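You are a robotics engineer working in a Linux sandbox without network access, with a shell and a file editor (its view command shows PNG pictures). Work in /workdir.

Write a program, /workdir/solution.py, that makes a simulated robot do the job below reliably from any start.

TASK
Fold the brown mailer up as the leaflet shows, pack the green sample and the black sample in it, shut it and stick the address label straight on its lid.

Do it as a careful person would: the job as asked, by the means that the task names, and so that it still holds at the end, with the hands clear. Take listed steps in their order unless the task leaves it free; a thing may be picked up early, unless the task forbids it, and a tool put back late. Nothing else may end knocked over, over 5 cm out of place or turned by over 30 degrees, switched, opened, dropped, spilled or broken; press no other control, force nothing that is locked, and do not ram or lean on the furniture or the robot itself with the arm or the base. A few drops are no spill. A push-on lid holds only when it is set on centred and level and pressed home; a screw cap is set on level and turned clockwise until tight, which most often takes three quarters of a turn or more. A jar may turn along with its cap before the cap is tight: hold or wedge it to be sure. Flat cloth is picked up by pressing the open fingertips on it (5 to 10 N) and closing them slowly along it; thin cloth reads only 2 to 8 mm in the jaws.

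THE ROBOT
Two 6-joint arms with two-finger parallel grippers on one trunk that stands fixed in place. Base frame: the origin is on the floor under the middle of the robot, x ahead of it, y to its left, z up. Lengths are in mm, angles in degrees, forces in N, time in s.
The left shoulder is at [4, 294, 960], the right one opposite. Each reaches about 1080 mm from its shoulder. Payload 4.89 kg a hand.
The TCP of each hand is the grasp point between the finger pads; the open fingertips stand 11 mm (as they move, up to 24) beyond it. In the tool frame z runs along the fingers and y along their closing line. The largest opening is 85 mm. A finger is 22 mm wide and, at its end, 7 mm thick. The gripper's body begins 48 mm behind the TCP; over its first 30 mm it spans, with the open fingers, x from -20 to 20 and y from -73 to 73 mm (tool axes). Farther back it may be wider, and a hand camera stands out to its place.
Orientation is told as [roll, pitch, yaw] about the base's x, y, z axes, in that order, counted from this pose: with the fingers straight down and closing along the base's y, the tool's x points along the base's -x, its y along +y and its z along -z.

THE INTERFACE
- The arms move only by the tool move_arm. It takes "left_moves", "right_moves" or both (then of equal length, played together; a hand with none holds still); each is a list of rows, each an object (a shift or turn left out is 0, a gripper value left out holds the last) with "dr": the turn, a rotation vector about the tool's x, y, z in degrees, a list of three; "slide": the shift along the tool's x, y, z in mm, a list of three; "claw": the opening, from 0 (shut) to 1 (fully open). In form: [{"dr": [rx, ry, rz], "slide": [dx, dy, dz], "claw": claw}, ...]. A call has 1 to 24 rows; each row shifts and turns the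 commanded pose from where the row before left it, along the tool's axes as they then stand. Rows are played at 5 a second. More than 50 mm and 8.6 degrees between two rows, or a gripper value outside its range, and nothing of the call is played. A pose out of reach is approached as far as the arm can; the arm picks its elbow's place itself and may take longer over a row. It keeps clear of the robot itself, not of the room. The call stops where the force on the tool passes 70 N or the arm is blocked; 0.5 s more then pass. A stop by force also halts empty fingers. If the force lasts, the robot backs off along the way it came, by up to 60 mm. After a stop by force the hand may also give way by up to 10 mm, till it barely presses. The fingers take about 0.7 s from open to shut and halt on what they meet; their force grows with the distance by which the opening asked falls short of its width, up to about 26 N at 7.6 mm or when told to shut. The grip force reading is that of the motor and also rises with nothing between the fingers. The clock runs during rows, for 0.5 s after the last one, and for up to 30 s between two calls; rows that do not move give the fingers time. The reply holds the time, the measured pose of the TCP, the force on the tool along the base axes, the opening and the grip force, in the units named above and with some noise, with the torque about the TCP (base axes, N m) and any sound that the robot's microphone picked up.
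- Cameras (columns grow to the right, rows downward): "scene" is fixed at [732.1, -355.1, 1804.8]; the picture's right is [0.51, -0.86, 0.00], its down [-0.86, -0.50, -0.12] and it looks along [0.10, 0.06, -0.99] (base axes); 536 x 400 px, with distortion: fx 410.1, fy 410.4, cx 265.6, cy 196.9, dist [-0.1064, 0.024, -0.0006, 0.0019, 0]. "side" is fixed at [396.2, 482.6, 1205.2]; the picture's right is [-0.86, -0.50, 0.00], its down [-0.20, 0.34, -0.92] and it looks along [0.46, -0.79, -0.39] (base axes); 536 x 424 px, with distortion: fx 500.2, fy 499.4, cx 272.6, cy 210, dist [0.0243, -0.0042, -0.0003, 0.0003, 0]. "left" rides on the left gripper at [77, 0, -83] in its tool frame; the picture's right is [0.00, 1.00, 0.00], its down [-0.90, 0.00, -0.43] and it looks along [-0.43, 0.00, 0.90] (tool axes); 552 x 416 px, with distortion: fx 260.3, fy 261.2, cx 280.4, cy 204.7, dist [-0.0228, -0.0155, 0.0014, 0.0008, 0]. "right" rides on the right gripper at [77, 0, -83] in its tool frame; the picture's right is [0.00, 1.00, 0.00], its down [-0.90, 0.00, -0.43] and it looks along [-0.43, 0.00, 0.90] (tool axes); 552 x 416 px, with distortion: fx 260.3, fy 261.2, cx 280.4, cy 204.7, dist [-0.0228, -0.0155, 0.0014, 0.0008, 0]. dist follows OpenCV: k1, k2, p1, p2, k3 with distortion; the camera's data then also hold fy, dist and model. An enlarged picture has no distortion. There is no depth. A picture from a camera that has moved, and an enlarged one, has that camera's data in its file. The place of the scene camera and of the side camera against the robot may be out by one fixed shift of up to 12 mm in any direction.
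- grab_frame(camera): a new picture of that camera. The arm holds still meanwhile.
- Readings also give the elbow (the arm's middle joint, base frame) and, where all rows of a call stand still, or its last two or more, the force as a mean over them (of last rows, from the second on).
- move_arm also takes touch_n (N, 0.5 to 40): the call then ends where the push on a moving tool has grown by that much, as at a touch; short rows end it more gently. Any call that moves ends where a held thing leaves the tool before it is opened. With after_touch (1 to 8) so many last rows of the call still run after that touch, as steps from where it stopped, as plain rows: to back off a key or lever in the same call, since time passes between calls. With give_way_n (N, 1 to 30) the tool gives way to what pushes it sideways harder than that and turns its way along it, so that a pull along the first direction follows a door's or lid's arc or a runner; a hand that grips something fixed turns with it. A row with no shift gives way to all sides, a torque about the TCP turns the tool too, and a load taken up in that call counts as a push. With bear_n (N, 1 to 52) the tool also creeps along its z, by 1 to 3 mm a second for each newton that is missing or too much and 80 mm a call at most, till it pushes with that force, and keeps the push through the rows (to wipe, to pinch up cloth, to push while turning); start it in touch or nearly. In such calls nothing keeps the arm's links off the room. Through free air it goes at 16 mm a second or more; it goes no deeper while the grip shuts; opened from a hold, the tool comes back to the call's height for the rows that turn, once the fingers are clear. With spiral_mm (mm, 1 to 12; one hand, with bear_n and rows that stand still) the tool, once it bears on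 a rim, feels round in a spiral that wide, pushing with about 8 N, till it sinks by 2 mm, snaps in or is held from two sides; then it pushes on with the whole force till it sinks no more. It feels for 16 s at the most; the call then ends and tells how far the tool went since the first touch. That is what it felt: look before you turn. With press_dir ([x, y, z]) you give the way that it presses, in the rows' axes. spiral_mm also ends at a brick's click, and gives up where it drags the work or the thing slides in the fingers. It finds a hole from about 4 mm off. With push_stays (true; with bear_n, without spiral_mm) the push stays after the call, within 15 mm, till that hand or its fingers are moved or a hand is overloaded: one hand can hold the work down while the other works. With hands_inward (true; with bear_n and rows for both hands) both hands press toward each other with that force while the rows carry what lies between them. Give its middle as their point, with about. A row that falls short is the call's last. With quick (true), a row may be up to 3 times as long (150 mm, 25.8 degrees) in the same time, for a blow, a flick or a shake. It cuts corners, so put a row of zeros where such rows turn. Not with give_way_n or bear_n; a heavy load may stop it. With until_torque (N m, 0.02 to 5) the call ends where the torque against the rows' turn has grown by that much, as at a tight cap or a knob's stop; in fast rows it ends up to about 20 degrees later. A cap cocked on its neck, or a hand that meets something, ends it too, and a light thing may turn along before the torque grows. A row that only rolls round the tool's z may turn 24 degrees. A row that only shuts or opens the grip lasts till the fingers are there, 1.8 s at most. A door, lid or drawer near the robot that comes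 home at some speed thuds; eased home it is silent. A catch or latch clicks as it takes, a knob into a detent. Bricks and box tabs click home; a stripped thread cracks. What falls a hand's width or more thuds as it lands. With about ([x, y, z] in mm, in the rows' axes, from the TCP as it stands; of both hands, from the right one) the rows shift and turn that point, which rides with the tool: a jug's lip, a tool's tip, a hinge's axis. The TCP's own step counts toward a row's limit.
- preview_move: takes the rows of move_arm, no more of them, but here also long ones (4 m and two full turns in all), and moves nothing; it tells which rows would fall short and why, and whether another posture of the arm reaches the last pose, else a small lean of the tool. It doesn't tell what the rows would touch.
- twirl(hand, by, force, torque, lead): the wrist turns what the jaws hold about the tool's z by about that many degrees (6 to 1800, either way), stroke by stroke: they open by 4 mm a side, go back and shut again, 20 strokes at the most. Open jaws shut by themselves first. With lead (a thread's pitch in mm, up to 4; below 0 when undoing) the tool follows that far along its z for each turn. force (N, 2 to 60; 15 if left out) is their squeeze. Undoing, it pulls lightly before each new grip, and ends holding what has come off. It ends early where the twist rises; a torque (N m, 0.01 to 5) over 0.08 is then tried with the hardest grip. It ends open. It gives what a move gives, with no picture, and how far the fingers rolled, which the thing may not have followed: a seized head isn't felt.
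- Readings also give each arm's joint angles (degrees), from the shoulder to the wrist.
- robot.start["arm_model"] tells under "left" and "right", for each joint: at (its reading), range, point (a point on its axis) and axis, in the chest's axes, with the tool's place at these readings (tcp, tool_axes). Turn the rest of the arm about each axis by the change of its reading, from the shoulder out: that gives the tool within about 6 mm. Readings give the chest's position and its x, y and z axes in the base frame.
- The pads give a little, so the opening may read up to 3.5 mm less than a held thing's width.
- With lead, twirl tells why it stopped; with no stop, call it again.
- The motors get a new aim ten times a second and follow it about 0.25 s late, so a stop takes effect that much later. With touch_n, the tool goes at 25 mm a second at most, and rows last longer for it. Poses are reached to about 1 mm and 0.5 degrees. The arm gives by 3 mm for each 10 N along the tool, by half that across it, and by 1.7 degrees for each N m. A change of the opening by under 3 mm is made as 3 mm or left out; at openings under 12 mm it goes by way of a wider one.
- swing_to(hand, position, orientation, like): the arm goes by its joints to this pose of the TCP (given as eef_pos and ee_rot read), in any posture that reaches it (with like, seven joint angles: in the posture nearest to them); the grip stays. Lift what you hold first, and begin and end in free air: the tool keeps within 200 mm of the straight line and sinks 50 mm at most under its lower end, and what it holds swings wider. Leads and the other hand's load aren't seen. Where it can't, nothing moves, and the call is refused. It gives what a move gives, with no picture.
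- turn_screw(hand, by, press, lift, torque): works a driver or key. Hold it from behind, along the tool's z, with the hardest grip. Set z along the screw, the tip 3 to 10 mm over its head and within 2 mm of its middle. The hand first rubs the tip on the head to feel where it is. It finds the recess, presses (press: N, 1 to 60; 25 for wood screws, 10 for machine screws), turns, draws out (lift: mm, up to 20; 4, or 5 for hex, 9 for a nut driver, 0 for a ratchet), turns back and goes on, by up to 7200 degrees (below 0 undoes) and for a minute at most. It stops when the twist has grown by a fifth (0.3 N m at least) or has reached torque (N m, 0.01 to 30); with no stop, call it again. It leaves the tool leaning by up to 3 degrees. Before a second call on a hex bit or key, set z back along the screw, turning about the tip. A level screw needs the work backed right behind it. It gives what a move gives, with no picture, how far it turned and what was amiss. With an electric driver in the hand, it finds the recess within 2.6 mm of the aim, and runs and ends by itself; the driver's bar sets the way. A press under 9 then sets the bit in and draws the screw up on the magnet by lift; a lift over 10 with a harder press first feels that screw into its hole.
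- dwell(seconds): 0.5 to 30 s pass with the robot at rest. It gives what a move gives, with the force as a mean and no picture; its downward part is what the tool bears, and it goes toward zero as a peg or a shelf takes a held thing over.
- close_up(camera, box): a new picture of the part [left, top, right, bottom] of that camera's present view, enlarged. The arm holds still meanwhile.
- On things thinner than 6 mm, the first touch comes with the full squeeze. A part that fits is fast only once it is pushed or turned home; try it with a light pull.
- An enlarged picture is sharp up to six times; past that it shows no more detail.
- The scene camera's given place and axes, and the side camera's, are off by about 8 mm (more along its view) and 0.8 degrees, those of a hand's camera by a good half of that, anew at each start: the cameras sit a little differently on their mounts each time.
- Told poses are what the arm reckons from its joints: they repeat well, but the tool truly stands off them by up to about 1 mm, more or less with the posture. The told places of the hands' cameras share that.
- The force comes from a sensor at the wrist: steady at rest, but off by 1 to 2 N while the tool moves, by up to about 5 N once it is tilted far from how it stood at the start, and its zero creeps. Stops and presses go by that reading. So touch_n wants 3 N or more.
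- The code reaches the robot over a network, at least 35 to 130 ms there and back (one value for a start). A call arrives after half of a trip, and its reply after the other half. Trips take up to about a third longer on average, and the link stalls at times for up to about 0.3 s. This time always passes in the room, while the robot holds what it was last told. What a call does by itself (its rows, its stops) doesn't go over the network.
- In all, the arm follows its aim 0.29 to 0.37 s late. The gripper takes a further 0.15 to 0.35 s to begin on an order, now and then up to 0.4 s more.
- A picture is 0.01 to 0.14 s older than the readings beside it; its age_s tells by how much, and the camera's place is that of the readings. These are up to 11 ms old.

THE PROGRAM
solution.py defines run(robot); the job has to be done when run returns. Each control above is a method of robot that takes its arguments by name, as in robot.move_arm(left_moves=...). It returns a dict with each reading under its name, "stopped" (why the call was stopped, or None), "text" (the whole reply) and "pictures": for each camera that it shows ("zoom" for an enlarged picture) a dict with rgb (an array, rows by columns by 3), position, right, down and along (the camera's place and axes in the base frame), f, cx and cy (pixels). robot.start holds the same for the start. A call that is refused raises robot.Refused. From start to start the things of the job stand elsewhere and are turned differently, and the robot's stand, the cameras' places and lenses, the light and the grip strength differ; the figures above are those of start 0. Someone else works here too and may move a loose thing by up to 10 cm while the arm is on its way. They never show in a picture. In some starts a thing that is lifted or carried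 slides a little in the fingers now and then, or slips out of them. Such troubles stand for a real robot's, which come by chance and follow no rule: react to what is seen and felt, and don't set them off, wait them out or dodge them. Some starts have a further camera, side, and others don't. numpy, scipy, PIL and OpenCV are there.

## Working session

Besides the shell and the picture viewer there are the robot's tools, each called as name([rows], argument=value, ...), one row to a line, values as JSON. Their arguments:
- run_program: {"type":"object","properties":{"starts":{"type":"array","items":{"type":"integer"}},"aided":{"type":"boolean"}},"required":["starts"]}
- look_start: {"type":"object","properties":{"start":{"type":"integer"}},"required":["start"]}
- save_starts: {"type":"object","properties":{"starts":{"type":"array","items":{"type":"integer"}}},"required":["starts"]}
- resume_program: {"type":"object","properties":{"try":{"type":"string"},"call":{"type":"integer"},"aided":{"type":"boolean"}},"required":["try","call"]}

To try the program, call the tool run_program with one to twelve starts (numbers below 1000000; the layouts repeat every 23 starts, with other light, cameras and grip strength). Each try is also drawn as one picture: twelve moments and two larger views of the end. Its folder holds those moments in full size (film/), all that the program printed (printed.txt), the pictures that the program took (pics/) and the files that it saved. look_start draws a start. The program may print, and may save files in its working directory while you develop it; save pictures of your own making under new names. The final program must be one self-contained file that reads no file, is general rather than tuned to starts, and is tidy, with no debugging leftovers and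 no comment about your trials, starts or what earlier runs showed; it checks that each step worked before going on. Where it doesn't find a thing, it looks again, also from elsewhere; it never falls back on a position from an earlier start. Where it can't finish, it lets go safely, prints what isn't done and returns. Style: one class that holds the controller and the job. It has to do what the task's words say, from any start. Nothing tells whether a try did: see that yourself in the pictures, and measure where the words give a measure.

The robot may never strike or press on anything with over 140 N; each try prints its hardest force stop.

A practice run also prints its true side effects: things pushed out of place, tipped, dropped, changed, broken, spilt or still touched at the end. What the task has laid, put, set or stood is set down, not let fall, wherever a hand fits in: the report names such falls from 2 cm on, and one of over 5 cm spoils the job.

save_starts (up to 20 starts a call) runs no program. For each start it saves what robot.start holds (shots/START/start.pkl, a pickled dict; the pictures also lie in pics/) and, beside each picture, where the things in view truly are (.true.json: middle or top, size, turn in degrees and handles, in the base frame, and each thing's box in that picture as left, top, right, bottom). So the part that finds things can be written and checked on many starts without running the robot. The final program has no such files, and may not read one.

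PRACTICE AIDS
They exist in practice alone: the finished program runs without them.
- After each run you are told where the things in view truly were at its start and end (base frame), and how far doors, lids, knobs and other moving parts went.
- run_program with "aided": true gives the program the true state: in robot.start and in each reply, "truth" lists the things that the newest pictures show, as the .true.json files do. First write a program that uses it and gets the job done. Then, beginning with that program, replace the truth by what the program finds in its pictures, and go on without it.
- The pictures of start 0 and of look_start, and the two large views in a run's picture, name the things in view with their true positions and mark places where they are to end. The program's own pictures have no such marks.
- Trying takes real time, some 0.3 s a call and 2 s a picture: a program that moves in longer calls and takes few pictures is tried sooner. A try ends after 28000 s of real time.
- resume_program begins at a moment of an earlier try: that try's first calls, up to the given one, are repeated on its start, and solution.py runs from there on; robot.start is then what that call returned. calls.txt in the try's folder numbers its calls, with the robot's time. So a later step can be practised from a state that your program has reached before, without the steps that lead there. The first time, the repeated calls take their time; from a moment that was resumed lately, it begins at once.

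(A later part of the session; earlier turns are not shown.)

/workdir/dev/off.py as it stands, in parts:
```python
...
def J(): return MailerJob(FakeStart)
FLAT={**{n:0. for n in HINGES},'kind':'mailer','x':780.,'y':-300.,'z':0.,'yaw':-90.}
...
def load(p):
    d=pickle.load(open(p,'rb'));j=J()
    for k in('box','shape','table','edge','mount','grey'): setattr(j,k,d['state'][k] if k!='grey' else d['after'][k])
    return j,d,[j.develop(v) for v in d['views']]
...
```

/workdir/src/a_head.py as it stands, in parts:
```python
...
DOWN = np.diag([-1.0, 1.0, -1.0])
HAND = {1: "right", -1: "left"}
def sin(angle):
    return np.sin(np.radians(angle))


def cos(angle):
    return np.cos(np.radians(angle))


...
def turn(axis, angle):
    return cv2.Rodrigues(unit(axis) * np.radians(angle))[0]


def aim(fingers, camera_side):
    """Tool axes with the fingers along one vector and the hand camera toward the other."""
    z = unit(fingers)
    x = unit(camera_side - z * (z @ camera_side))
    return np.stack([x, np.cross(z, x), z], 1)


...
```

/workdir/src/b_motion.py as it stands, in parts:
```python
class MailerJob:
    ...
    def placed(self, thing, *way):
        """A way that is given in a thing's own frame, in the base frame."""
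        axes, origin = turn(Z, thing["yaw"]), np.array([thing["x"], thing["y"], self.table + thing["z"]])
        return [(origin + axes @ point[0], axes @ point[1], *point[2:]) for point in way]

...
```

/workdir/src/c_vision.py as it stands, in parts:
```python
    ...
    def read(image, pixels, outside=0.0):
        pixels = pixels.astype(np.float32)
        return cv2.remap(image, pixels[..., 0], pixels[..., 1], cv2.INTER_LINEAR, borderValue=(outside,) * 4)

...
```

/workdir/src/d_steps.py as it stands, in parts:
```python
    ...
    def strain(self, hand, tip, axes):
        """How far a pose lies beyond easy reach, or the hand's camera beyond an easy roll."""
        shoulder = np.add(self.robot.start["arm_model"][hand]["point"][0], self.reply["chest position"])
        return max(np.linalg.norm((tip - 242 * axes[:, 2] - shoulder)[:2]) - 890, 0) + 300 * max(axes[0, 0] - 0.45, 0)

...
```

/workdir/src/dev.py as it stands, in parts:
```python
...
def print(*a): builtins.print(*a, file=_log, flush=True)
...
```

```bash
cd /workdir && sed -n 320,640p src/d_steps.py
```

```text
        self.bring(60, -90, 12)
        self.seize(side)
        self.go(hand, astride((245, 55), (213, 100)), astride((225, 25), (193, 70)))
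        self.go(hand, astride((165, 25), (133, 70)), astride((135, 28), (103, 73)), astride((107, 43), (75, 88)), step=12)
        self.go(hand, astride((86, 45), (55, 90)), step=8, wait=1)
        self.go(hand, astride((84.8, 30), (35, 89)), step=6, wait=2)
        for height, inside in ((28, (28, 66)), (22, (31, 40)), (15, (43, 22)), (11, (58, 12.5)), (10, (75, 10))):
            self.go(hand, astride((84.8, height), inside), step=5, wait=3)
        point, axes, _ = astride((84.8, 10), (75, 10))
        clicks = self.clicks
        self.go(hand, (point, axes, 0), wait=5)
        self.go(hand, (point, axes, 30), wait=4)
        self.go(hand, (point - 70 * axes[:, 2], axes), ((side * 100, -20, 100), axes), step=20)
        axes = lean(side, 10, 10)
        self.go(hand, ((side * 90, -10, 90), axes, 0), wait=3)
        for depth in (54, 50):
            self.go(hand, ((side * 80, -5, 70), axes))
            self.go(hand, ((side * 80, -5, depth), axes), step=4, wait=2)
            if self.clicks > clicks:
                break
        self.go(hand, ((side * 80, -5, 100), axes), ((side * 170, -40, 150), axes))
        self.unseize(side)

    def right_back_wall(self):
        axes = aim((-0.9, -0.7, -0.9), Z)
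        self.seize(1)
        self.go("right", ((200, 100, 130), axes, 0), ((55, 88, 45), axes), ((50, 66, 45), axes))
        self.go("right", ((50, 44, 45), axes), step=3, wait=3)
        self.go("right", ((55, 85, 45), axes), ((200, 100, 130), axes))
        self.unseize(1)

    # ------------------------------------------------------------------ the samples

    def strain(self, hand, tip, axes):
        """How far a pose lies beyond easy reach, or the hand's camera beyond an easy roll."""
        shoulder = np.add(self.robot.start["arm_model"][hand]["point"][0], self.reply["chest position"])
        return max(np.linalg.norm((tip - 242 * axes[:, 2] - shoulder)[:2]) - 890, 0) + 300 * max(axes[0, 0] - 0.45, 0)

    def pick(self, hand, sample, axes, width):
        """Takes a sample by its sides. Returns where it lay."""
        point = (4.5 + 11 * abs(axes[2, 0])) * Z
        self.move(hand, *self.placed(sample, (point + 100 * Z, axes, min(width + 22, 85))), wait=3)
        for height in (60, 20):
            view = self.picture(hand)
            sample = self.fit([view], self.search(view, sample, 20, 8), POSE)
            if self.match([view], sample, 3.5) < 0.6:
                raise RuntimeError(f"the {sample['kind']} has been moved")
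            self.move(hand, *self.placed(sample, (point + height * Z, axes)), wait=2)
        if self.move(hand, *self.placed(sample, (point, axes)), step=5, touch_n=8):
            raise RuntimeError("a finger came down on something")
        if abs(self.grip(hand, width - 10) - width + 1) > 4:
            raise RuntimeError(f"the fingers missed the {sample['kind']}")
        self.loaded = hand
        return sample

    def set_down(self, hand, goal, grasp):
        """Lowers a sample until it bears, and lets go of it unless it has landed on something else."""
        self.move(hand, *self.placed(goal, (grasp[0] - 8 * Z, grasp[1])), step=5, touch_n=6)
        if self.held_as(hand, goal)[0][2] > grasp[0][2] + 14:
            return False
        self.loaded = None
        self.nudge(hand, 0.5 * Z)
        self.grip(hand, min(self.gap(hand) + 12, 85))
        self.nudge(hand, 110 * Z, step=25)
        return True

    def park(self, kind):
        """Moves a sample to the row on the left, clear of the workplace."""
        sample = self.find_sample(kind)
        slots = [dict(sample, x=self.edge + depth, y=108) for depth in (160, 262)]
        try:
            other = self.middle(self.find_sample(SAMPLES[SAMPLES.index(kind) - 1]))
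            slot = max(slots, key=lambda place: min(np.linalg.norm(self.middle(place) - other), 125))
        except RuntimeError:
            slot = slots[0]
        plans = [(hand, turn(Z, flip) @ turn(Y, -tilt) @ DOWN, dict(slot, yaw=-flip), tilt, 80 if flip % 180 else 54)
                 for hand in ("left", "right") for flip in (0, 90, 180, 270) for tilt in (0, 12, 24, 35)]
        hand, axes, goal, _, width = min(plans, key=lambda plan: plan[3] / 4 + plan[4] / 2 + sum(
            self.strain(plan[0], *self.placed(place, (np.zeros(3), plan[1]))[0]) for place in (sample, plan[2])))
        sample = self.pick(hand, sample, axes, width)
        grasp = self.held_as(hand, sample)
        height = 24 if self.shape["front wall"] < 45 or sample["y"] > self.box["y"] + 90 else 215
        self.move(hand, *(self.placed(place, (grasp[0] + height * Z, axes))[0] for place in (sample, goal)), step=25)
        if not self.set_down(hand, goal, grasp):
            raise RuntimeError("the place for the sample is taken")

    def make_room(self):
        for kind in sorted(SAMPLES, key=lambda name: -self.find_sample(name)["y"]):
            self.insist(f"Moving the {kind} aside", lambda: self.park(kind))

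    def in_box(self, kind):
        view = self.overhead(self.box, 10)
        floor = self.grid(np.arange(-70, 71, 2), np.arange(-36, 37, 2), 28) @ turn(Z, self.box["yaw"]).T + (self.box["x"], self.box["y"], 0)
        return (self.read(self.presence(view, dict(kind=kind)), self.project(view, floor)) > 0).sum() * 4 > 900

    def pack(self, kind):
        """Lays a sample lengthwise in the tray, on the floor or on the other sample."""
        def easiest():
            sample = self.find_sample(kind)
            turns = [dict(sample, yaw=sample["yaw"] + flip) for flip in (0, 180)]
            return min(((self.strain("left", *self.placed(choice, (np.zeros(3), axes))[0]), choice) for choice in turns), key=lambda pair: pair[0])

        axes = lean(1, 0, 11.5)
        self.bring(60, -90, 15)
        strain, sample = easiest()
        if strain > 25 or sample["y"] < self.box["y"] + 150:
            self.park(kind)
            strain, sample = easiest()
        sample = self.pick("left", sample, axes, 80)
        grasp = self.held_as("left", sample)
        goal, lifted = dict(self.box, z=2.9 + 17 * SAMPLES.index(kind)), (grasp[0] + 24 * Z, axes)
        way = self.placed(sample, lifted) + self.placed(self.box, *((grasp[0] + shift, axes) for shift in ((-190, -4, 30), (-150, -4, 76), (0, -2, 76))))
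        self.move("left", *way, step=25, wait=1)
        try:
            self.confirm()
            if self.set_down("left", goal, grasp):
                self.go("left", ((-170, -40, 160), axes))
                return
        except RuntimeError:
            if not self.loaded:
                raise
        self.move("left", *way[::-1], step=25)
        self.set_down("left", sample, grasp)
        raise RuntimeError(f"the {kind} didn't go into the tray")

    # ------------------------------------------------------------------ the lid

    def seize_tuck(self, side):
        hand, axes, point = HAND[-side], lean(-side, 10, 0, -side * X), np.array([-side * 5, 41.5, 152])
        self.bring(60, -90, 35)
        self.go(hand, ((-side * 150, 0, 260), axes, 85), (point - 70 * axes[:, 2] + 4 * Y, axes), step=30, wait=1)
        self.confirm()
        self.go(hand, (point + 4 * Y, axes), step=30)
        self.go(hand, (point + 3 * Y, axes, 30), (point, axes, 0), wait=5)
        if not 0.8 < self.gap(hand) < 6:
            raise RuntimeError("the fingers missed the tuck flap")
        return point, axes

    def fold_wing(self, side):
        def push(angle):
            return (side * 72, 41.5, 104) + self.behind_flap(side, -1, angle, 40), lean(side, 45, np.interp(angle, [45, 120], [0, 12]))

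        hand, holder, slant = HAND[side], HAND[-side], lean(side, 45)
        point, axes = self.seize_tuck(side)
        self.nudge(holder, -3 * Z, wait=1)
        self.go(hand, ((side * 200, 75, 150), slant, 0), (push(0)[0] + 20 * Y, slant))
        self.go(hand, *map(push, np.linspace(0, 170, 14)), wait=14)
        self.go(hand, *map(push, (135, 110, 90, 70)), ((side * 180, -10, 150), slant))
        self.go(holder, (point, axes), (point, axes, 40), wait=4)
        self.go(holder, (point - 70 * axes[:, 2], axes), ((-side * 190, 30, 230), axes))

    @staticmethod
    def on_lid(angle, down=0.0, out=0.0):
        """A point of the lid at a hinge angle: down from its crease with the tuck flap, and out from its mid-plane."""
        return (0, 41.5, 60.5) + turn(X, angle) @ (0, out, 79.5 - down)

    def crease_tuck(self):
        def bent(lid, angle, out=0):
            return self.on_lid(lid) + turn(X, angle) @ (point - self.on_lid(0) - out * axes[:, 2]) - 2 * Z, turn(X, angle) @ axes

        point, axes = self.seize_tuck(1)
        for lid, angle in ((-12, 20), (-22, 45), (-28, 65), (-30, 85)):
            self.go("left", bent(lid, angle), step=10, wait=1)
        self.call("dwell", seconds=3)
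        self.go("left", bent(-22, 65), bent(-12, 57), step=10, wait=1)
        self.go("left", bent(-12, 57) + (30,), wait=4)
        self.go("left", bent(-12, 57, 60))

    def shut_lid(self):
        """Pushes the lid forward, pinches the tuck flap in, carries it behind the front wall and presses the lid home."""
        def behind(lid, down, tilt, opening):
            axes = aim(-turn(X, -tilt) @ Z, X)
            return self.on_lid(lid, down, 1.45) - turn(X, -tilt) @ Y * opening / 2, axes, opening

        def pinch(lid, tuck, down, up):
            low, high = self.on_lid(lid, down, 1.45), self.on_lid(lid) + turn(X, lid + tuck) @ (0, 1.45, up)
            return (low + high) / 2, aim(np.cross(low - high, X), X), min(np.linalg.norm(low - high), 85)

        self.bring(60, -90, 25)
        holder, spot = lean(-1, 19, 0, -X), np.array([-90, 2, 60.5])
        self.go("left", ((-170, -20, 140), holder, 56), (spot + (-8, 0, 25), holder), wait=1)
        self.confirm()
        self.bear("left", spot, holder, 36)
        point, axes, _ = behind(-15, 18, 20, 85)
        self.go("right", ((170, 0, 240), axes, 85), (point + 80 * Z, axes), (point, axes))
        self.go("right", behind(0, 20, 20, 85), behind(20, 20, 24, 85), behind(42, 20, 26, 85), step=12, wait=1)
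        for pose in ((42, 55, 24, 42), (42, 80, 30, 40), (42, 100, 35, 38), (40, 120, 35, 35),
                     (48, 122, 35, 32), (56, 118, 35, 28), (64, 112, 35, 24)):
            self.go("right", pinch(*pose), step=6, wait=3)
        self.go("right", behind(64, 35, 0, 80), wait=3)
        for lid in (72, 82, 88, 92, 96):
            self.go("right", behind(lid, 30, 0, 80), step=5, wait=2)
        self.call("dwell", seconds=4)
        self.nudge("right", 15 * Z, step=4)
        self.nudge("right", 100 * Z)
        self.go("left", (spot + 8 * Z, holder), (spot + (-70, 0, 60), holder), step=15)

    # ------------------------------------------------------------------ the label

    @staticmethod
    def label_axes(pitch):
        """The hand's axes for a pinch on the label's left end, in the label's frame."""
        fall = cos(pitch) * X - sin(pitch) * Z
        return aim(cos(36) * fall + sin(36) * Y, sin(36) * fall - cos(36) * Y)

    def peel(self):
        label, axes, point = self.find_label(), self.label_axes(36), np.array([-29.5, -10, 2])
        views = []
        for shift in (100 * Z - 60 * axes[:, 2], np.array([-25, -45, 40])):
            self.move("right", *self.placed(label, (point + shift, axes, 28)), wait=2)
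            views.append(self.picture("right"))
            label = self.fit(views, self.search(views[-1], label, 12, 4), {**POSE, "z": 0.7})
            if self.match(views, label) < 0.6:
                raise RuntimeError("the label has been moved")
        for shift, opening, step, wait in (((-15, -30, 0), 28, 20, 0), ((0, 0, 0), 28, 10, 2), ((0, 0, 0), 13, 10, 3), ((1, 0, 7), 13, 3, 1),
                                           ((1, 0, 8), 0, 3, 5), ((8, 0, 35), 0, 4, 2), ((15, 0, 90), 0, 10, 0)):
            self.move("right", *self.placed(label, (point + shift, axes, opening)), step=step, wait=wait)

    def stick_label(self):
        """Lowers the label's free end on the lid, holds it there with the other hand, lets go and presses it on."""
        def press(u, z):
            return (u + 10.4, 0, z + 4), aim((0.33, -0.08, -1), X), 0

        axes = self.label_axes(30)
        if not self.peeled:
            self.bring(60, -90, 25)
            self.peel()
            self.peeled = True
        self.move("left", ((520, 250, 1000), DOWN))
        self.go("right", ((2, -10, 131), axes), step=20, wait=4)
        self.confirm()
        expected = dict(self.box, kind="label", z=113, pitch=36)
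        expected["x"], expected["y"], _ = self.placed(self.box, (26 * X, DOWN))[0][0]
        view = self.overhead(expected, 70)
        label = self.fit([view], self.search(view, expected, 30, 32), {**POSE, "pitch": 3})
        if self.match([view], label, 4) < 0.5:
            self.peeled = False
            raise RuntimeError("the label isn't in the fingers")
        twist = wrap(expected["yaw"] - label["yaw"], 180)
        origin = self.middle(expected) - turn(Z, twist) @ (self.middle(label) - self.middle(self.box))
        frame = dict(self.box, x=origin[0], y=origin[1], yaw=self.box["yaw"] + twist)
        self.move("right", *self.placed(frame, ((2, -10, 110), axes)), step=10)
        self.move("right", *self.placed(frame, *(((62.5 - np.sqrt(71.5 ** 2 - z ** 2), -10, 61 + z), axes) for z in (42, 30, 16))), step=3, wait=2)
        self.go("left", ((-120, 60, 240), press(0, 0)[1], 0), ((0, 25, 180), press(0, 0)[1]), press(31, 70))
        self.go("left", press(31, 51), step=4, wait=2)
        self.move("right", (None, None, 10), wait=4)
        self.peeled = False
        back = -unit(self.command["right"][1][:, 2] * (1, 1, 0))
        self.nudge("right", 12 * back, step=2)
        self.nudge("right", 25 * back, step=5)
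        self.nudge("right", (-40, 0, 60))
        self.move("right", self.aside("right"))
        for last, u in zip((31, 54, 42, 16, 0), (54, 42, 16, 0, -15)):
            self.go("left", press(last, 66), press(u, 66), step=10)
            self.go("left", press(u, 51), step=4, wait=3)
        self.nudge("left", 100 * Z, step=20)

    def label_on_lid(self):
        """The label, if it is seen on the lid."""
        view = self.overhead(self.box, 20)
        label = self.fit([view], self.search(view, dict(self.box, kind="label", z=61), 60, 88), POSE)
        return label if self.match([view], label, 4) > 0.6 and self.cover([view], label) > 1500 else None

    # ------------------------------------------------------------------ the job

    def survey(self):
        self.box = self.find(self.box, 320, 180)
        self.calibrate()

    def lay_out(self):
        self.locate()
        self.bring(70, 90, 11)
        self.calibrate()

    def steps(self):
        """The job's steps, in the leaflet's order."""
        def fold(action, slack, tabs=0, **angles):
            return lambda: self.fold(action, angles, slack, tabs)

        def sided(side, **angles):
            return {f"{HAND[side]} {name.replace('_', ' ')}": angle for name, angle in angles.items()}

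        yield "find the blank", lambda: self.insist("Finding the blank", self.survey)
        yield "make room", self.make_room
        yield "lay the blank out", lambda: self.insist("Laying the blank out", self.lay_out)
        yield "back wall", fold(lambda: self.raise_wall(70, 90), 11, **{"back wall": 80})
        yield "front wall", fold(lambda: self.raise_wall(58, -90), 12, **{"front wall": 82})
        for side in (1, -1):
            yield HAND[side] + " ears", fold(lambda: self.fold_ears(side), 30, **sided(side, front_ear=87, back_ear=87))
        for side in (-1, 1):
            yield HAND[side] + " outer wall", fold(lambda: self.raise_outer_wall(side), 12, **sided(side, outer_wall=46))
        for side in (1, -1):
            yield HAND[side] + " inner wall", fold(lambda: self.roll_inner_wall(side), 20, 1, **sided(side, outer_wall=90, wall_top=84, inner_wall=95))
            self.shape["front wall"] = 90
        yield "back wall upright", fold(self.right_back_wall, 4, **{"back wall": 90})
        for kind in SAMPLES:
            yield "pack the " + kind, lambda: self.attempt("Packing the " + kind, lambda: self.pack(kind), lambda: self.in_box(kind), self.locate)
        for side in (-1, 1):
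            yield HAND[side] + " wing", fold(lambda: self.fold_wing(side), 8, **sided(side, lid_wing=95))
        yield "tuck flap", fold(self.crease_tuck, 15, **{"tuck flap": 55})
        yield "shut the lid", fold(self.shut_lid, 5, **{"lid": 91, "tuck flap": 88})
        yield "stick the label on", lambda: self.attempt("Sticking the label on", self.stick_label, self.label_on_lid, self.locate)

    def work(self):
        steps = self.steps()
        for name, step in steps:
            try:
                step()
            except (RuntimeError, TimeoutError, self.robot.Refused) as trouble:
                print(f"Giving up: {trouble}. Not done: " + ", ".join([name] + [rest for rest, _ in steps]) + ".")
                return self.let_go()
        print("The mailer is folded, packed, shut and labelled.")


def run(robot):
    MailerJob(robot).work()
```

```bash
cd /workdir && cat src/dev.py src/x.py dev/mk.py dev/S.sh dev/R.sh dev/off.py dev/kin.py; ls dev runs shots
```

```text
# ================= development only =================
import builtins, pickle, os, traceback
_log = open('log.txt', 'w')
np.set_printoptions(precision=1, suppress=True, linewidth=200)
def print(*a): builtins.print(*a, file=_log, flush=True)
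def short(k): return ''.join(w[0] for w in k.split()).upper() + ('t' if k.endswith('top') else '')
class Dev(MailerJob):
    def __init__(s, robot):
        s.over = False; s.truth = {}; s.seen = {}; s.n = 0; s.kept = []; s.fresh = {}
        if RESUME:
            pics = {c: robot.grab_frame(camera=c)['pictures'][c] for c in ('scene', 'left', 'right')}
            s.n = RESUME['n'] + 3
            rep = robot.dwell(seconds=.5); s.n += 1
            robot.start.update({k: v for k, v in rep.items() if k != 'pictures'}); robot.start['pictures'] = pics; robot.start.setdefault('arm_model', RESUME['arm_model'])
        super().__init__(robot); s.take(robot.start)
        if RESUME:
            for k in ('box', 'shape', 'table', 'edge', 'mount', 'grey', 'opening'): setattr(s, k, RESUME[k])
    def take(s, rep):
        if rep.get('truth'):
            t = rep['truth']; t = t['things'] if isinstance(t, dict) else t
            s.seen = {x['name'].replace('brown mailer ', ''): x for x in t}; s.truth.update(s.seen); s.fresh.update(s.seen)
    def call(s, control, **k):
        rep = super().call(control, **k); s.take(rep); s.n += 1
        extra = [l for l in rep['text'].split('\n') if l and not l.startswith(('t:', 'left_', 'right_', 'chest', 'truth', 'stopped:')) and 'joints allow' not in l and 'as much as was asked' not in l]
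        if extra and control != 'close_up': print('    #%d text:' % s.n, ' | '.join(extra)[:170])
        if control == 'move_arm':
            f = {h[0]: s.force(h).round().tolist() for h in HAND.values() if h + '_moves' in k}
            if VERBOSE: print('    #%d' % s.n, f, [s.gap(h) for h in HAND.values()], s.tr() if VERBOSE > 1 else '')
        return rep
    def tr(s):
        m = s.truth.get('brown mailer')
        if not m: return ''
        return '[%d %d %d y%d t%d] ' % (*m['centre'], m['yaw'], m['tilt']) + ' '.join('%s=%.0f' % (short(k), v['now']) for k, v in sorted(s.seen.items()) if 'now' in v and abs(v['now']) > 3)
    def picture(s, camera, points=None):
        v = super().picture(camera, points); s.kept.append({k: v[k] for k in ('camera', 'rgb', 'f', 'centre', 'position', 'robot', 'axes')}); s.kept[-1]['n'] = s.n; return v
    def state(s): return dict(n=s.n, box=dict(s.box), shape=dict(s.shape), table=s.table, edge=s.edge, mount=dict(s.mount), grey=dict(s.grey), opening=dict(s.opening), arm_model=s.robot.start['arm_model'])
    def keep(s, tag, st, **more):
        os.makedirs('v', exist_ok=True)
        pickle.dump(dict(views=s.kept, state=st, after=s.state(), truth=dict(s.truth), **more), open('v/%04d_%s.pkl' % (s.n, tag), 'wb')); s.kept = []
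    def err(s, t, name):
        m = s.truth.get(name)
        return 'err(%.1f %.1f %.1f)' % (t['x'] - m['centre'][0], t['y'] - m['centre'][1], wrap(t['yaw'] - m['yaw'], 180)) if m else ''
    def match(s, views, thing, within=2.0):
        s.last_match = super().match(views, thing, within); return s.last_match
    def locate(s, doubts=()):
        s.stand_aside(); s.kept = []; s.fresh = {}; st = s.state()
        try: super().locate(doubts)
        finally:
            b = s.box; s.keep('locate', st, doubts=dict(doubts))
            tt = lambda k: s.fresh.get(k, {}).get('now')
            print('  #%d t%.0f locate' % (s.n, s.reply['t']), 'd%.0f y%.0f yaw%.1f' % (b['x'] - s.edge, b['y'], wrap(b['yaw'])), s.err(b, 'brown mailer'), 'm%.2f' % s.last_match,
                  ' '.join('%s=%.0f' % (short(k), b[k]) + ('/%.0f' % tt(k) if tt(k) is not None else '') for k in HINGES if k in doubts or k in('back wall','front wall') or (tt(k) is not None and abs(tt(k) - b[k]) > 6)))
    def confirm(s):
        s.kept = []; st = s.state()
        try: super().confirm()
        except RuntimeError: print('  #%d confirm FAILED m%.2f' % (s.n, s.last_match), s.err(s.box, 'brown mailer')); s.keep('confirm', st); raise
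        if s.last_match < .65: print('  #%d confirm m%.2f' % (s.n, s.last_match), s.err(s.box, 'brown mailer')); s.keep('confirm', st)
    def calibrate(s):
        s.kept = []; st = s.state()
        try: super().calibrate()
        finally: print('  #%d calibrate' % s.n, s.err(s.box, 'brown mailer'), 'm%.2f table %.1f edge %.0f' % (s.last_match, s.table, s.edge)); s.keep('cal', st)
    def pick(s, hand, sample, axes, width):
        s.kept = []; st = s.state()
        try: r = super().pick(hand, sample, axes, width)
        except RuntimeError: print('  #%d pick FAILED m%.2f' % (s.n, s.last_match), s.err(sample, sample['kind'])); s.keep('pick', st, sample=sample); raise
        print('  #%d pick' % s.n, hand, sample['kind'], 'at %.0f %.0f' % (r['x'], r['y']), 'tilt %.0f' % np.degrees(np.arccos(-axes[2, 2])), s.err(r, sample['kind']), 'gap', s.gap(hand)); return r
    def find(s, guess, *a):
        s.kept = []; st = s.state()
        try: return super().find(guess, *a)
        except RuntimeError: print('  #%d find FAILED %s m%.2f' % (s.n, guess['kind'], s.last_match)); s.keep('find', st, guess=guess); raise
    def fit(s, views, thing, *a, **k):
        r = super().fit(views, thing, *a, **k)
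        if thing['kind'] == 'label' and 'pitch' in thing:
            print('  #%d hanging label' % s.n, s.err(r, 'address label'), 'twist %.1f pitch %.0f m%.2f' % (wrap(r['yaw'] - s.box['yaw'], 180), r['pitch'], MailerJob.match(s, views, r))); s.keep('label', s.state(), label=r)
        return r
    def label_on_lid(s):
        r = super().label_on_lid()
        if r: print('  #%d LABEL at u,v' % s.n, (turn(Z, -s.box['yaw']) @ (s.middle(r) - s.middle(s.box)))[:2], 'skew %.1f' % wrap(r['yaw'] - s.box['yaw'], 180))
        return r
    def steps(s):
        skip = bool(RESUME)
        for name, step in super().steps():
            if skip and name != RESUME['step']:
                keep = dict(s.shape); continue
            if skip: s.shape = dict(RESUME['shape'])
            skip = False
            if name == STOP or s.over: return
            pickle.dump(dict(s.state(), step=name), open('state_%s.pkl' % name.replace(' ', '_'), 'wb'))
            print('== #%d t%.0f %s' % (s.n, s.reply['t'], name)); s.kept = []
            def guarded(step=step):
                try: step()
                except BaseException: s.over = True; raise
            yield name, guarded
def run(robot):
    try: Dev(robot).work()
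    except Exception: print(traceback.format_exc())
class Xp(Dev):
    def attempt(s, name, action, done, look):
        action(); look(); raise KeyError
    def bring(s, *a): pass
def run(robot):
    try: Xp(robot).work()
    except Exception: print('end')
"""mk.py [final] | [stop=STEP] [v=N] [from=RUN:STEP]"""
import sys,pickle,base64,glob
a=dict(x.split('=',1) if '=' in x else (x,1) for x in sys.argv[1:])
src=''.join(open('/workdir/src/'+f).read() for f in('a_head.py','a2_model.py','b_motion.py','c_vision.py','d_steps.py'))
if 'final' not in a:
    src+=open('/workdir/src/dev.py').read()+'STOP=%r\nVERBOSE=%d\n'%(a.get('stop'),int(a.get('v',0)))
    if 'from' in a:
        r,st=a['from'].split(':');d=glob.glob('/workdir/runs/'+r+'*')[0];b=open(d+'/state_%s.pkl'%st.replace(' ','_'),'rb').read()
        src+='import base64\nRESUME=pickle.loads(base64.b64decode(%r))\n'%base64.b64encode(b);print('resume',d.split('/')[-1],'call',pickle.loads(b)['n'])
    else: src+='RESUME=None\n'
    if 'x' in a: src+=open('/workdir/src/x.py').read()
open('/workdir/solution.py','w').write(src);compile(src,'s','exec')
#!/bin/bash
# S.sh [run prefix] : only the notable lines of a run's logs
cd /workdir; n=${1:-$(ls runs | tail -1 | cut -c1-3)}
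for d in runs/$n*; do echo "## $d $(tail -1 $d/calls.txt)"; grep -v "^==\|left the tool\|heard: click\| locate d\| pick left\| pick right\| calibrate " $d/log.txt | cut -c1-140 | head -${2:-14}; awk '/^==/{if(n>k)print "   retried:",s,n; s=$0; n=0; k=(/lay the|front wall|right ears|right inner/)?2:1}/ locate d/{n++}' $d/log.txt; done; date +%T
#!/bin/bash
cd /workdir; d=runs/$(ls runs | tail -1); echo $d $(date +%T); sed -E "s/($1)=-?[0-9]* ?//g; s/\.0,/,/g; s/\.0\]/]/g" $d/log.txt | cut -c1-170 | sed -n "${2:-1},${3:-70}p"
"""offline harness: J() gives a job object with no robot"""
import pickle,glob,sys,cv2,time,os,json
os.chdir('/workdir');sys.path.insert(0,'/workdir/tmp');from mont import mont
src=''.join(open('/workdir/src/'+f).read() for f in('a_head.py','a2_model.py','b_motion.py','c_vision.py','d_steps.py') if os.path.exists('/workdir/src/'+f))
exec(src)
np.set_printoptions(precision=1,suppress=True,linewidth=200)
class FakeStart:
    start=pickle.load(open('/workdir/shots/19/start.pkl','rb'))
def J(): return MailerJob(FakeStart)
FLAT={**{n:0. for n in HINGES},'kind':'mailer','x':780.,'y':-300.,'z':0.,'yaw':-90.}
def overlay(j,v,state,k=2,reach=3,im=None):
    if im is None: im=cv2.resize(np.ascontiguousarray(v['rgb'][:,:,::-1]),None,fx=k,fy=k,interpolation=cv2.INTER_CUBIC)
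    idx,face,px,n,off,found=j.outline(v,state,reach)
    for p,o,f in zip(px,off,found): cv2.circle(im,tuple(((p+.5)*k*4-2).astype(int)),2*k+1,(0,255,0) if f and abs(o)<1 else (0,255,255) if f else (0,0,255),-1,cv2.LINE_AA,2)
    return im
def tile(ims,cols,out='tmp/a.png'):
    h=max(i.shape[0] for i in ims);w=max(i.shape[1] for i in ims)
    M=np.zeros((-(-len(ims)//cols)*h,cols*w,3),np.uint8)
    for k,im in enumerate(ims): M[k//cols*h:k//cols*h+im.shape[0],k%cols*w:k%cols*w+im.shape[1]]=im
    cv2.imwrite(out,M)
def load(p):
    d=pickle.load(open(p,'rb'));j=J()
    for k in('box','shape','table','edge','mount','grey'): setattr(j,k,d['state'][k] if k!='grey' else d['after'][k])
    return j,d,[j.develop(v) for v in d['views']]
def picview(j,f,camera):
    m=json.load(open(f[:-3]+'json'))
    return j.develop(dict(camera=camera,rgb=cv2.imread(f)[:,:,::-1],f=m['f'],centre=np.array([m['cx'],m['cy']]),position=np.array(m['position']),axes=np.array([m['right'],m['down'],m['along']]),robot=np.array([[0,0,-999,1.]])))
def grey(a): return cv2.cvtColor((np.clip(a,0,1)*255).astype(np.uint8),cv2.COLOR_GRAY2BGR)
import os;os.chdir('/tmp')
exec(open('/workdir/dev/base.py').read());print=builtins.print
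d=pickle.load(open('/workdir/shots/19/start.pkl','rb'))
A={h:Arm(d['arm_model'][h],np.array(d['chest position'])) for h in('left','right')}
X_,Y_,Z_=np.eye(3)
def t(h,tip,R,name='',L=24):
    a=A[h];p=np.array(tip)-L*R[:,2];q=a.at.copy();p0,R0=a.fk(q)[:2]
    rv=Rot.from_matrix(R0.T@R).as_rotvec()
    for k in np.linspace(0,1,12): q,e=a.ik(p0+(p-p0)*k,R0@Rot.from_rotvec(rv*k).as_matrix(),q)
    P=a.fk(q)[2]
    print(name,h,q,'err %.0f'%e,'OUT' if ((q<a.lim[:,0])|(q>a.lim[:,1])).any() else '','w1',P[3].round(),'w2',P[4].round())
dev:
L.sh
R.sh
S.sh
base.py
col.py
e1.py
e2.py
geo.py
k1.py
k2.py
k3.py
k4.py
k5.py
k6.py
kin.py
lay.py
m.py
m_ok1.py
mk.py
off.py
r.py
r_label.py
sub.py
t1.py
t2.py
t3.py
t4.py
t5.py
tools.py

runs:
003_start4
004_start5
005_start11
006_start11
007_start11
008_start11
009_start11
010_start19
011_start19
012_start19
013_start19
014_start19
015_start19
016_start19
017_start19
018_start19
019_start19
020_start19
021_start19
022_start19
023_start19
024_start19
025_start19
026_start19
027_start19
028_start19
029_start19
030_start19
031_start19
032_start19
033_start19
034_start19
035_start19
036_start19
037_start19
038_start19
039_start19
040_start27
040_start33
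040_start36
040_start41
041_start26
041_start27
041_start29
041_start33
041_start44
042_start27
042_start29
042_start44
043_start27
043_start29
043_start44
044_start25
044_start26
044_start38
044_start42
044_start44
045_start38
046_start38
047_start38
048_start38
049_start38
050_start38
051_start46
051_start47
051_start48
051_start49
051_start51
051_start53
051_start55
051_start58
052_start49
053_start46
054_start50
054_start52
054_start54
054_start56
054_start57
054_start59
054_start74
054_start76

shots:
0
1
10
11
12
13
14
15
16
17
18
19
2
20
21
22
3
4
5
6
7
8
9
```

```bash
cd /workdir && cat > dev/t6.py <<'EOF'
exec(open('/workdir/dev/kin.py').read())
import json,glob
kt=t
exec(open('/workdir/dev/off.py').read())
j=J()
far=((45, 230, -50), (50, 215, 0), (45, 240, 50));near=((5, 180, -50), (30, 180, 0), (25, 145, 50))
for s in range(23):
    f=glob.glob('/workdir/shots/%d/pics/*scene.true.json'%s)[0]
    T=json.load(open(f));T=T['things'] if isinstance(T,dict) else T
    T={x['name']:x for x in T}
    m=T['brown mailer']
    print(s,m['centre'],m['yaw'],[ (n[:5],np.round(T[n]['centre'][:2]).tolist(),round(T[n]['yaw'])) for n in T if 'sample' in n or 'label' in n])
EOF
python3 dev/t6.py
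```

```text
0 [731.0, -270.0, 731.0] -95.0 [('green', [933.0, 70.0], 49), ('black', [907.0, -84.0], -73), ('addre', [939.0, -631.0], -89)]
1 [774.0, -383.0, 731.0] 65.0 [('green', [696.0, 44.0], -57), ('black', [935.0, -135.0], -139), ('addre', [852.0, -631.0], -58)]
2 [756.0, -356.0, 731.0] 138.0 [('green', [716.0, -15.0], 151), ('black', [745.0, -147.0], 175), ('addre', [672.0, -696.0], -67)]
3 [736.0, -434.0, 731.0] -88.0 [('green', [653.0, -154.0], 96), ('black', [792.0, -169.0], 9), ('addre', [792.0, -656.0], -122)]
4 [830.0, -401.0, 731.0] 80.0 [('green', [839.0, 83.0], 87), ('black', [783.0, -138.0], -15), ('addre', [849.0, -677.0], -78)]
5 [706.0, -347.0, 731.0] -92.0 [('green', [873.0, -79.0], 87), ('black', [730.0, -11.0], -19), ('addre', [797.0, -633.0], -121)]
6 [763.0, -319.0, 731.0] 1.0 [('green', [685.0, -26.0], 8), ('black', [801.0, 6.0], -56), ('addre', [827.0, -690.0], -67)]
7 [767.0, -244.0, 731.0] 94.0 [('green', [772.0, 64.0], -127), ('black', [960.0, 65.0], 86), ('addre', [754.0, -678.0], -103)]
8 [717.0, -356.0, 731.0] -85.0 [('green', [701.0, -55.0], 19), ('black', [822.0, -68.0], 64), ('addre', [788.0, -587.0], -75)]
9 [760.0, -276.0, 731.0] -106.0 [('green', [929.0, -112.0], 70), ('black', [705.0, 8.0], 11), ('addre', [812.0, -618.0], -74), ('label', [873.0, -601.0], -74)]
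10 [718.0, -495.0, 731.0] -103.0 [('green', [739.0, -46.0], -80), ('black', [752.0, -189.0], 66), ('addre', [855.0, -661.0], -113)]
11 [754.0, -308.0, 731.0] -82.0 [('green', [649.0, -127.0], 98), ('black', [887.0, -84.0], -21), ('addre', [742.0, -653.0], -73), ('label', [803.0, -635.0], -73)]
12 [759.0, -317.0, 731.0] -124.0 [('green', [871.0, -80.0], -157), ('black', [719.0, -83.0], -22), ('addre', [854.0, -602.0], -127)]
13 [807.0, -414.0, 732.0] -128.0 [('green', [829.0, 34.0], 30), ('black', [827.0, -195.0], -42), ('addre', [869.0, -633.0], -115)]
14 [769.0, -366.0, 731.0] -118.0 [('green', [835.0, 38.0], 161), ('black', [781.0, -118.0], -36), ('addre', [848.0, -677.0], -72), ('label', [908.0, -658.0], -72)]
15 [723.0, -459.0, 731.0] -101.0 [('green', [676.0, -246.0], 6), ('black', [705.0, -75.0], -22), ('addre', [760.0, -758.0], -73)]
16 [683.0, -422.0, 731.0] -100.0 [('green', [686.0, -98.0], -13), ('black', [819.0, -140.0], 154), ('addre', [773.0, -638.0], -88)]
17 [738.0, -375.0, 731.0] -111.0 [('green', [809.0, -106.0], -87), ('black', [692.0, -13.0], 30), ('addre', [836.0, -619.0], -122)]
18 [692.0, -381.0, 731.0] -98.0 [('green', [773.0, -3.0], 119), ('black', [900.0, -126.0], -124), ('addre', [728.0, -676.0], -61), ('label', [784.0, -646.0], -61)]
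19 [732.0, -298.0, 731.0] 67.0 [('green', [799.0, 75.0], 1), ('black', [932.0, 37.0], 160), ('addre', [809.0, -570.0], -59)]
20 [719.0, -304.0, 731.0] -103.0 [('green', [843.0, 79.0], -107), ('black', [900.0, -104.0], -148), ('addre', [788.0, -671.0], -68), ('label', [847.0, -647.0], -68)]
21 [757.0, -318.0, 731.0] -72.0 [('green', [891.0, -32.0], 10), ('black', [960.0, -127.0], 152), ('addre', [886.0, -549.0], -112)]
22 [757.0, -310.0, 731.0] -113.0 [('green', [784.0, 19.0], 168), ('black', [886.0, -68.0], -62), ('addre', [666.0, -687.0], -110), ('label', [725.0, -709.0], -110)]
```

```bash
cd /workdir && cat > dev/t6.py <<'EOF'
exec(open('/workdir/dev/kin.py').read())
import json,glob
kt=t
exec(open('/workdir/dev/off.py').read())
j=J()
far=((45, 230, -50), (50, 215, 0), (45, 240, 50));near=((5, 180, -50), (30, 180, 0), (25, 145, 50))
for s in (4,7,10,13,16,2):
    f=glob.glob('/workdir/shots/%d/pics/*scene.true.json'%s)[0]
    T=json.load(open(f));T=T['things'] if isinstance(T,dict) else T
    T={x['name']:x for x in T}
    m=T['brown mailer']
    box=dict(FLAT,x=m['centre'][0],y=m['centre'][1],yaw=m['yaw'])
    target=j.placed(box,(40*Y,DOWN))[0][0]
    for side in HAND:
        st=j.strain(HAND[side],target,DOWN)
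        for tilt,bearing,roll in far if st else near:
            toward = -np.array([sin(tilt) * cos(bearing), side * sin(tilt) * sin(bearing), cos(tilt)])
            kt(HAND[side],target-250*toward,aim(toward,-X)@turn(Z,side*roll),'%d st%.0f'%(s,st))
EOF
python3 dev/t6.py | cut -c1-120
```

```text
4 st0 right [ -9.1  27.3  77.9 110.1  89.2 -59.1] err 0  w1 [ 627. -504. 1236.] w2 [ 647. -378. 1236.]
4 st0 right [-13.3   9.  121.  159.3  83.4 -11.6] err 0  w1 [ 418. -498. 1128.] w2 [ 448. -374. 1128.]
4 st0 right [  1.8  17.4 103.8 141.6 104.7  46.4] err 0  w1 [ 522. -399. 1163.] w2 [ 518. -272. 1163.]
4 st204 left [ 36.6  48.5  75.1 167.7  80.5  -0.3] err 0  w1 [ 574.   30. 1025.] w2 [ 498.  -72. 1025.]
4 st204 left [ 44.5  50.8  77.5 177.9  97.2  53.6] err 0  w1 [510. -31. 986.] w2 [ 421. -122.  986.]
4 st204 left [ 31.8  49.2  73.  163.6  70.5  97.1] err 0  w1 [ 611.   69. 1029.] w2 [ 544.  -39. 1029.]
7 st0 right [  3.6  21.9  85.8 112.7  90.3 -46.4] err 0  w1 [ 591. -380. 1235.] w2 [ 583. -253. 1235.]
7 st0 right [  5.4   5.4 125.4 160.7  92.7   4.7] err 0  w1 [ 395. -381. 1127.] w2 [ 383. -255. 1127.]
7 st0 right [ 17.9  16.6 103.6 135.8 109.7  62.5] err 0  w1 [ 496. -272. 1171.] w2 [ 457. -151. 1171.]
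7 st53 left [ 28.5  32.6 105.4 180.9  75.   -6.3] err 0  w1 [ 489.  179. 1027.] w2 [ 428.   68. 1027.]
7 st53 left [ 38.2  35.9 108.5 194.4  92.4  49.5] err 0  w1 [431. 120. 985.] w2 [353.  20. 985.]
7 st53 left [ 22.9  33.3 102.9 174.8  64.8  89.7] err 0  w1 [ 522.  217. 1033.] w2 [ 473.  100. 1033.]
10 st0 right [-19.1  23.4  83.5 111.7  88.4 -69. ] err 0  w1 [ 576. -591. 1236.] w2 [ 618. -471. 1236.]
10 st0 right [-28.3   4.9 125.  156.9  76.3 -25. ] err 0  w1 [ 360. -574. 1132.] w2 [ 420. -462. 1132.]
10 st0 right [-10.4  11.4 112.3 146.7 100.1  34.9] err 0  w1 [ 465. -487. 1159.] w2 [ 488. -362. 1159.]
10 st267 left [ 44.6  57.   58.3 160.2  86.2   5.5] err 0  w1 [ 561.  -84. 1024.] w2 [ 472. -175. 1024.]
10 st267 left [ 52.1  60.   58.3 167.  103.   58.6] err 0  w1 [ 493. -147.  987.] w2 [ 393. -225.  987.]
10 st267 left [ 40.1  57.   57.9 158.1  76.  103.4] err 0  w1 [ 601.  -44. 1026.] w2 [ 519. -141. 1026.]
13 st0 right [-12.   33.9  67.4 106.2  89.  -61.9] err 0  w1 [ 670. -542. 1236.] w2 [ 696. -418. 1236.]
13 st0 right [-17.   14.7 113.6 157.1  81.6 -14.8] err 0  w1 [ 460. -535. 1129.] w2 [ 497. -413. 1129.]
13 st0 right [ -2.6  22.1  97.4 140.9 103.1  42.2] err 0  w1 [ 561. -436. 1161.] w2 [ 567. -309. 1161.]
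13 st269 left [ 37.1  57.   58.1 159.4  80.9   0.1] err 0  w1 [ 623.  -15. 1025.] w2 [ 547. -116. 1025.]
13 st269 left [ 44.3  58.6  61.5 169.7  97.1  53.5] err 0  w1 [557. -76. 986.] w2 [ 468. -167.  986.]
13 st269 left [ 32.7  58.   55.5 155.2  71.1  97.8] err 0  w1 [ 662.   25. 1028.] w2 [ 593.  -82. 1028.]
16 st0 right [-13.4  18.2  90.9 114.   88.8 -63.3] err 0  w1 [ 551. -529. 1236.] w2 [ 580. -406. 1236.]
16 st0 right [-20.6  -0.5 131.2 159.1  79.9 -18. ] err 0  w1 [ 337. -517. 1129.] w2 [ 382. -398. 1129.]
16 st0 right [ -2.1   8.3 115.8 145.4 103.3  42.7] err 0  w1 [ 446. -427. 1161.] w2 [ 451. -300. 1161.]
16 st187 left [ 42.2  46.6  78.8 170.2  84.5   3.8] err 0  w1 [ 521.   -8. 1024.] w2 [ 435. -102. 1025.]
16 st187 left [ 50.5  50.   79.1 178.  101.8  57.6] err 0  w1 [455. -71. 986.] w2 [ 357. -152.  986.]
16 st187 left [ 37.2  46.7  78.2 167.6  74.1 101.3] err 0  w1 [ 558.   33. 1027.] w2 [ 481.  -68. 1027.]
2 st0 right [ -9.2  19.2  89.5 113.7  89.2 -59.2] err 0  w1 [ 566. -495. 1236.] w2 [ 586. -370. 1236.]
2 st0 right [-14.2   0.9 130.  160.2  83.  -12.3] err 0  w1 [ 355. -487. 1128.] w2 [ 387. -364. 1128.]
2 st0 right [  3.   10.4 112.9 143.4 105.1  47.6] err 0  w1 [ 463. -392. 1163.] w2 [ 457. -265. 1163.]
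2 st157 left [ 39.1  43.3  85.3 173.1  82.3   1.6] err 0  w1 [ 519.   37. 1025.] w2 [ 439.  -61. 1025.]
2 st157 left [ 47.7  46.5  86.4 182.2  99.7  55.7] err 0  w1 [456. -25. 986.] w2 [ 362. -111.  986.]
2 st157 left [ 34.   43.6  84.2 169.7  71.9  98.7] err 0  w1 [ 556.   77. 1028.] w2 [ 485.  -28. 1028.]
```

```bash
cd /workdir && python3 dev/mk.py stop="lay the blank out"
```

```text
(no output)
```

run_program(starts=[76], aided=true)

```text
start 76: the program ran to its end; ended at 64 s after 50 calls; force stops 0; side effects: none; picture: runs/055_start76/film.png
truly, at the start (base frame, mm): brown mailer middle [767.0, -244.0, 731.0], turned 94.0 degrees; green sample middle [772.0, 64.0, 738.0], turned -127.0 degrees; brown mailer inside top [763.0, -244.0, 733.0], turned 94.0 degrees; black sample middle [960.0, 65.0, 738.0], turned 86.0 degrees; address label middle [754.0, -678.0, 806.0], turned -103.0 degrees; brown mailer left lid wing middle [635.0, -347.0, 731.0], turned to 0.0 degrees (shut 90.0, open 0.0); brown mailer left back ear middle [705.0, -346.0, 731.0], turned to 0.0 degrees (shut 90.0, open 0.0); brown mailer left inner wall middle [780.0, -421.0, 731.0], turned to -0.0 degrees (shut 90.0, open 0.0); brown mailer tuck flap middle [561.0, -259.0, 731.0], turned to -0.0 degrees (shut 90.0, open 0.0); brown mailer left wall top middle [778.0, -389.0, 731.0], turned to -0.0 degrees (shut 90.0, open 0.0); brown mailer right inner wall middle [754.0, -66.0, 731.0], turned to -0.0 degrees (shut 90.0, open 0.0); brown mailer lid middle [627.0, -254.0, 731.0], turned to -0.0 degrees (shut 90.0, open 0.0); brown mailer right lid wing middle [621.0, -161.0, 731.0], turned to 0.0 degrees (shut 90.0, open 0.0); brown mailer left outer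 wall middle [775.0, -356.0, 731.0], turned to -0.0 degrees (shut 90.0, open 0.0); brown mailer right wall top middle [756.0, -98.0, 731.0], turned to -0.0 degrees (shut 90.0, open 0.0); brown mailer right back ear middle [691.0, -151.0, 731.0], turned to 0.0 degrees (shut 90.0, open 0.0)
truly, at the end (base frame, mm): brown mailer middle [767.0, -244.0, 731.0], turned 94.0 degrees; green sample middle [758.0, 109.0, 738.0], turned 180.0 degrees; brown mailer inside top [763.0, -244.0, 733.0], turned 94.0 degrees; black sample middle [861.0, 107.0, 738.0], turned 90.0 degrees; address label middle [754.0, -678.0, 806.0], turned -103.0 degrees; brown mailer right inner wall middle [754.0, -66.0, 731.0], turned to -0.0 degrees (shut 90.0, open 0.0); brown mailer right wall top middle [756.0, -98.0, 731.0], turned to -0.0 degrees (shut 90.0, open 0.0); brown mailer right outer wall middle [759.0, -131.0, 731.0], turned to -0.0 degrees (shut 90.0, open 0.0); brown mailer right front ear middle [829.0, -141.0, 731.0], turned to -0.0 degrees (shut 90.0, open 0.0); brown mailer tuck flap middle [561.0, -259.0, 731.0], turned to -0.0 degrees (shut 90.0, open 0.0); brown mailer right back ear middle [691.0, -151.0, 731.0], turned to 0.0 degrees (shut 90.0, open 0.0); brown mailer left lid wing middle [635.0, -347.0, 731.0], turned to 0.0 degrees (shut 90.0, open 0.0); brown mailer lid middle [627.0, -254.0, 731.0], turned to -0.0 degrees (shut 90.0, open 0.0); brown mailer right lid wing middle [621.0, -161.0, 731.0], turned to 0.0 degrees (shut 90.0, open 0.0); brown mailer left back ear middle [705.0, -346.0, 731.0], turned to 0.0 degrees (shut 90.0, open 0.0); kitchen scale tare button middle [940.0, 395.0, 739.0], slid to -0.0 (shut 0.0, open 2.0)
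truly, parts that move: brown mailer left lid wing turns from 90 (shut) to 0 (open) degrees: 0 at the start, 0 to 0 on the way, 0 at the end; brown mailer left back ear turns from 90 (shut) to 0 (open) degrees: 0 at the start, 0 to 0 on the way, 0 at the end; brown mailer left inner wall turns from 90 (shut) to 0 (open) degrees: -0 at the start, -0 to -0 on the way, -0 at the end; brown mailer tuck flap turns from 90 (shut) to 0 (open) degrees: -0 at the start, -0 to -0 on the way, -0 at the end; brown mailer left wall top turns from 90 (shut) to 0 (open) degrees: -0 at the start, -0 to -0 on the way, -0 at the end; brown mailer right inner wall turns from 90 (shut) to 0 (open) degrees: -0 at the start, -0 to -0 on the way, -0 at the end; brown mailer lid turns from 90 (shut) to 0 (open) degrees: -0 at the start, -0 to -0 on the way, -0 at the end; brown mailer right lid wing turns from 90 (shut) to 0 (open) degrees: 0 at the start, 0 to 0 on the way, 0 at the end
```

```bash
cd /workdir && dev/R.sh XXX 1 40
```

```text
runs/055_start76 22:13:02
== #0 t0 find the blank
  #19 calibrate err(0.8 0.3 0.3) m0.89 table 730.0 edge 599
== #19 t22 make room
  #30 pick left black sample at 960 65 tilt 24 err(0.3 1.0 0.1) gap 80.0
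  #45 pick left green sample at 773 64 tilt 0 err(0.8 1.2 0.2) gap 53.9
The mailer is folded, packed, shut and labelled.
```

```bash
cd /workdir && python3 dev/mk.py
```

```text
(no output)
```

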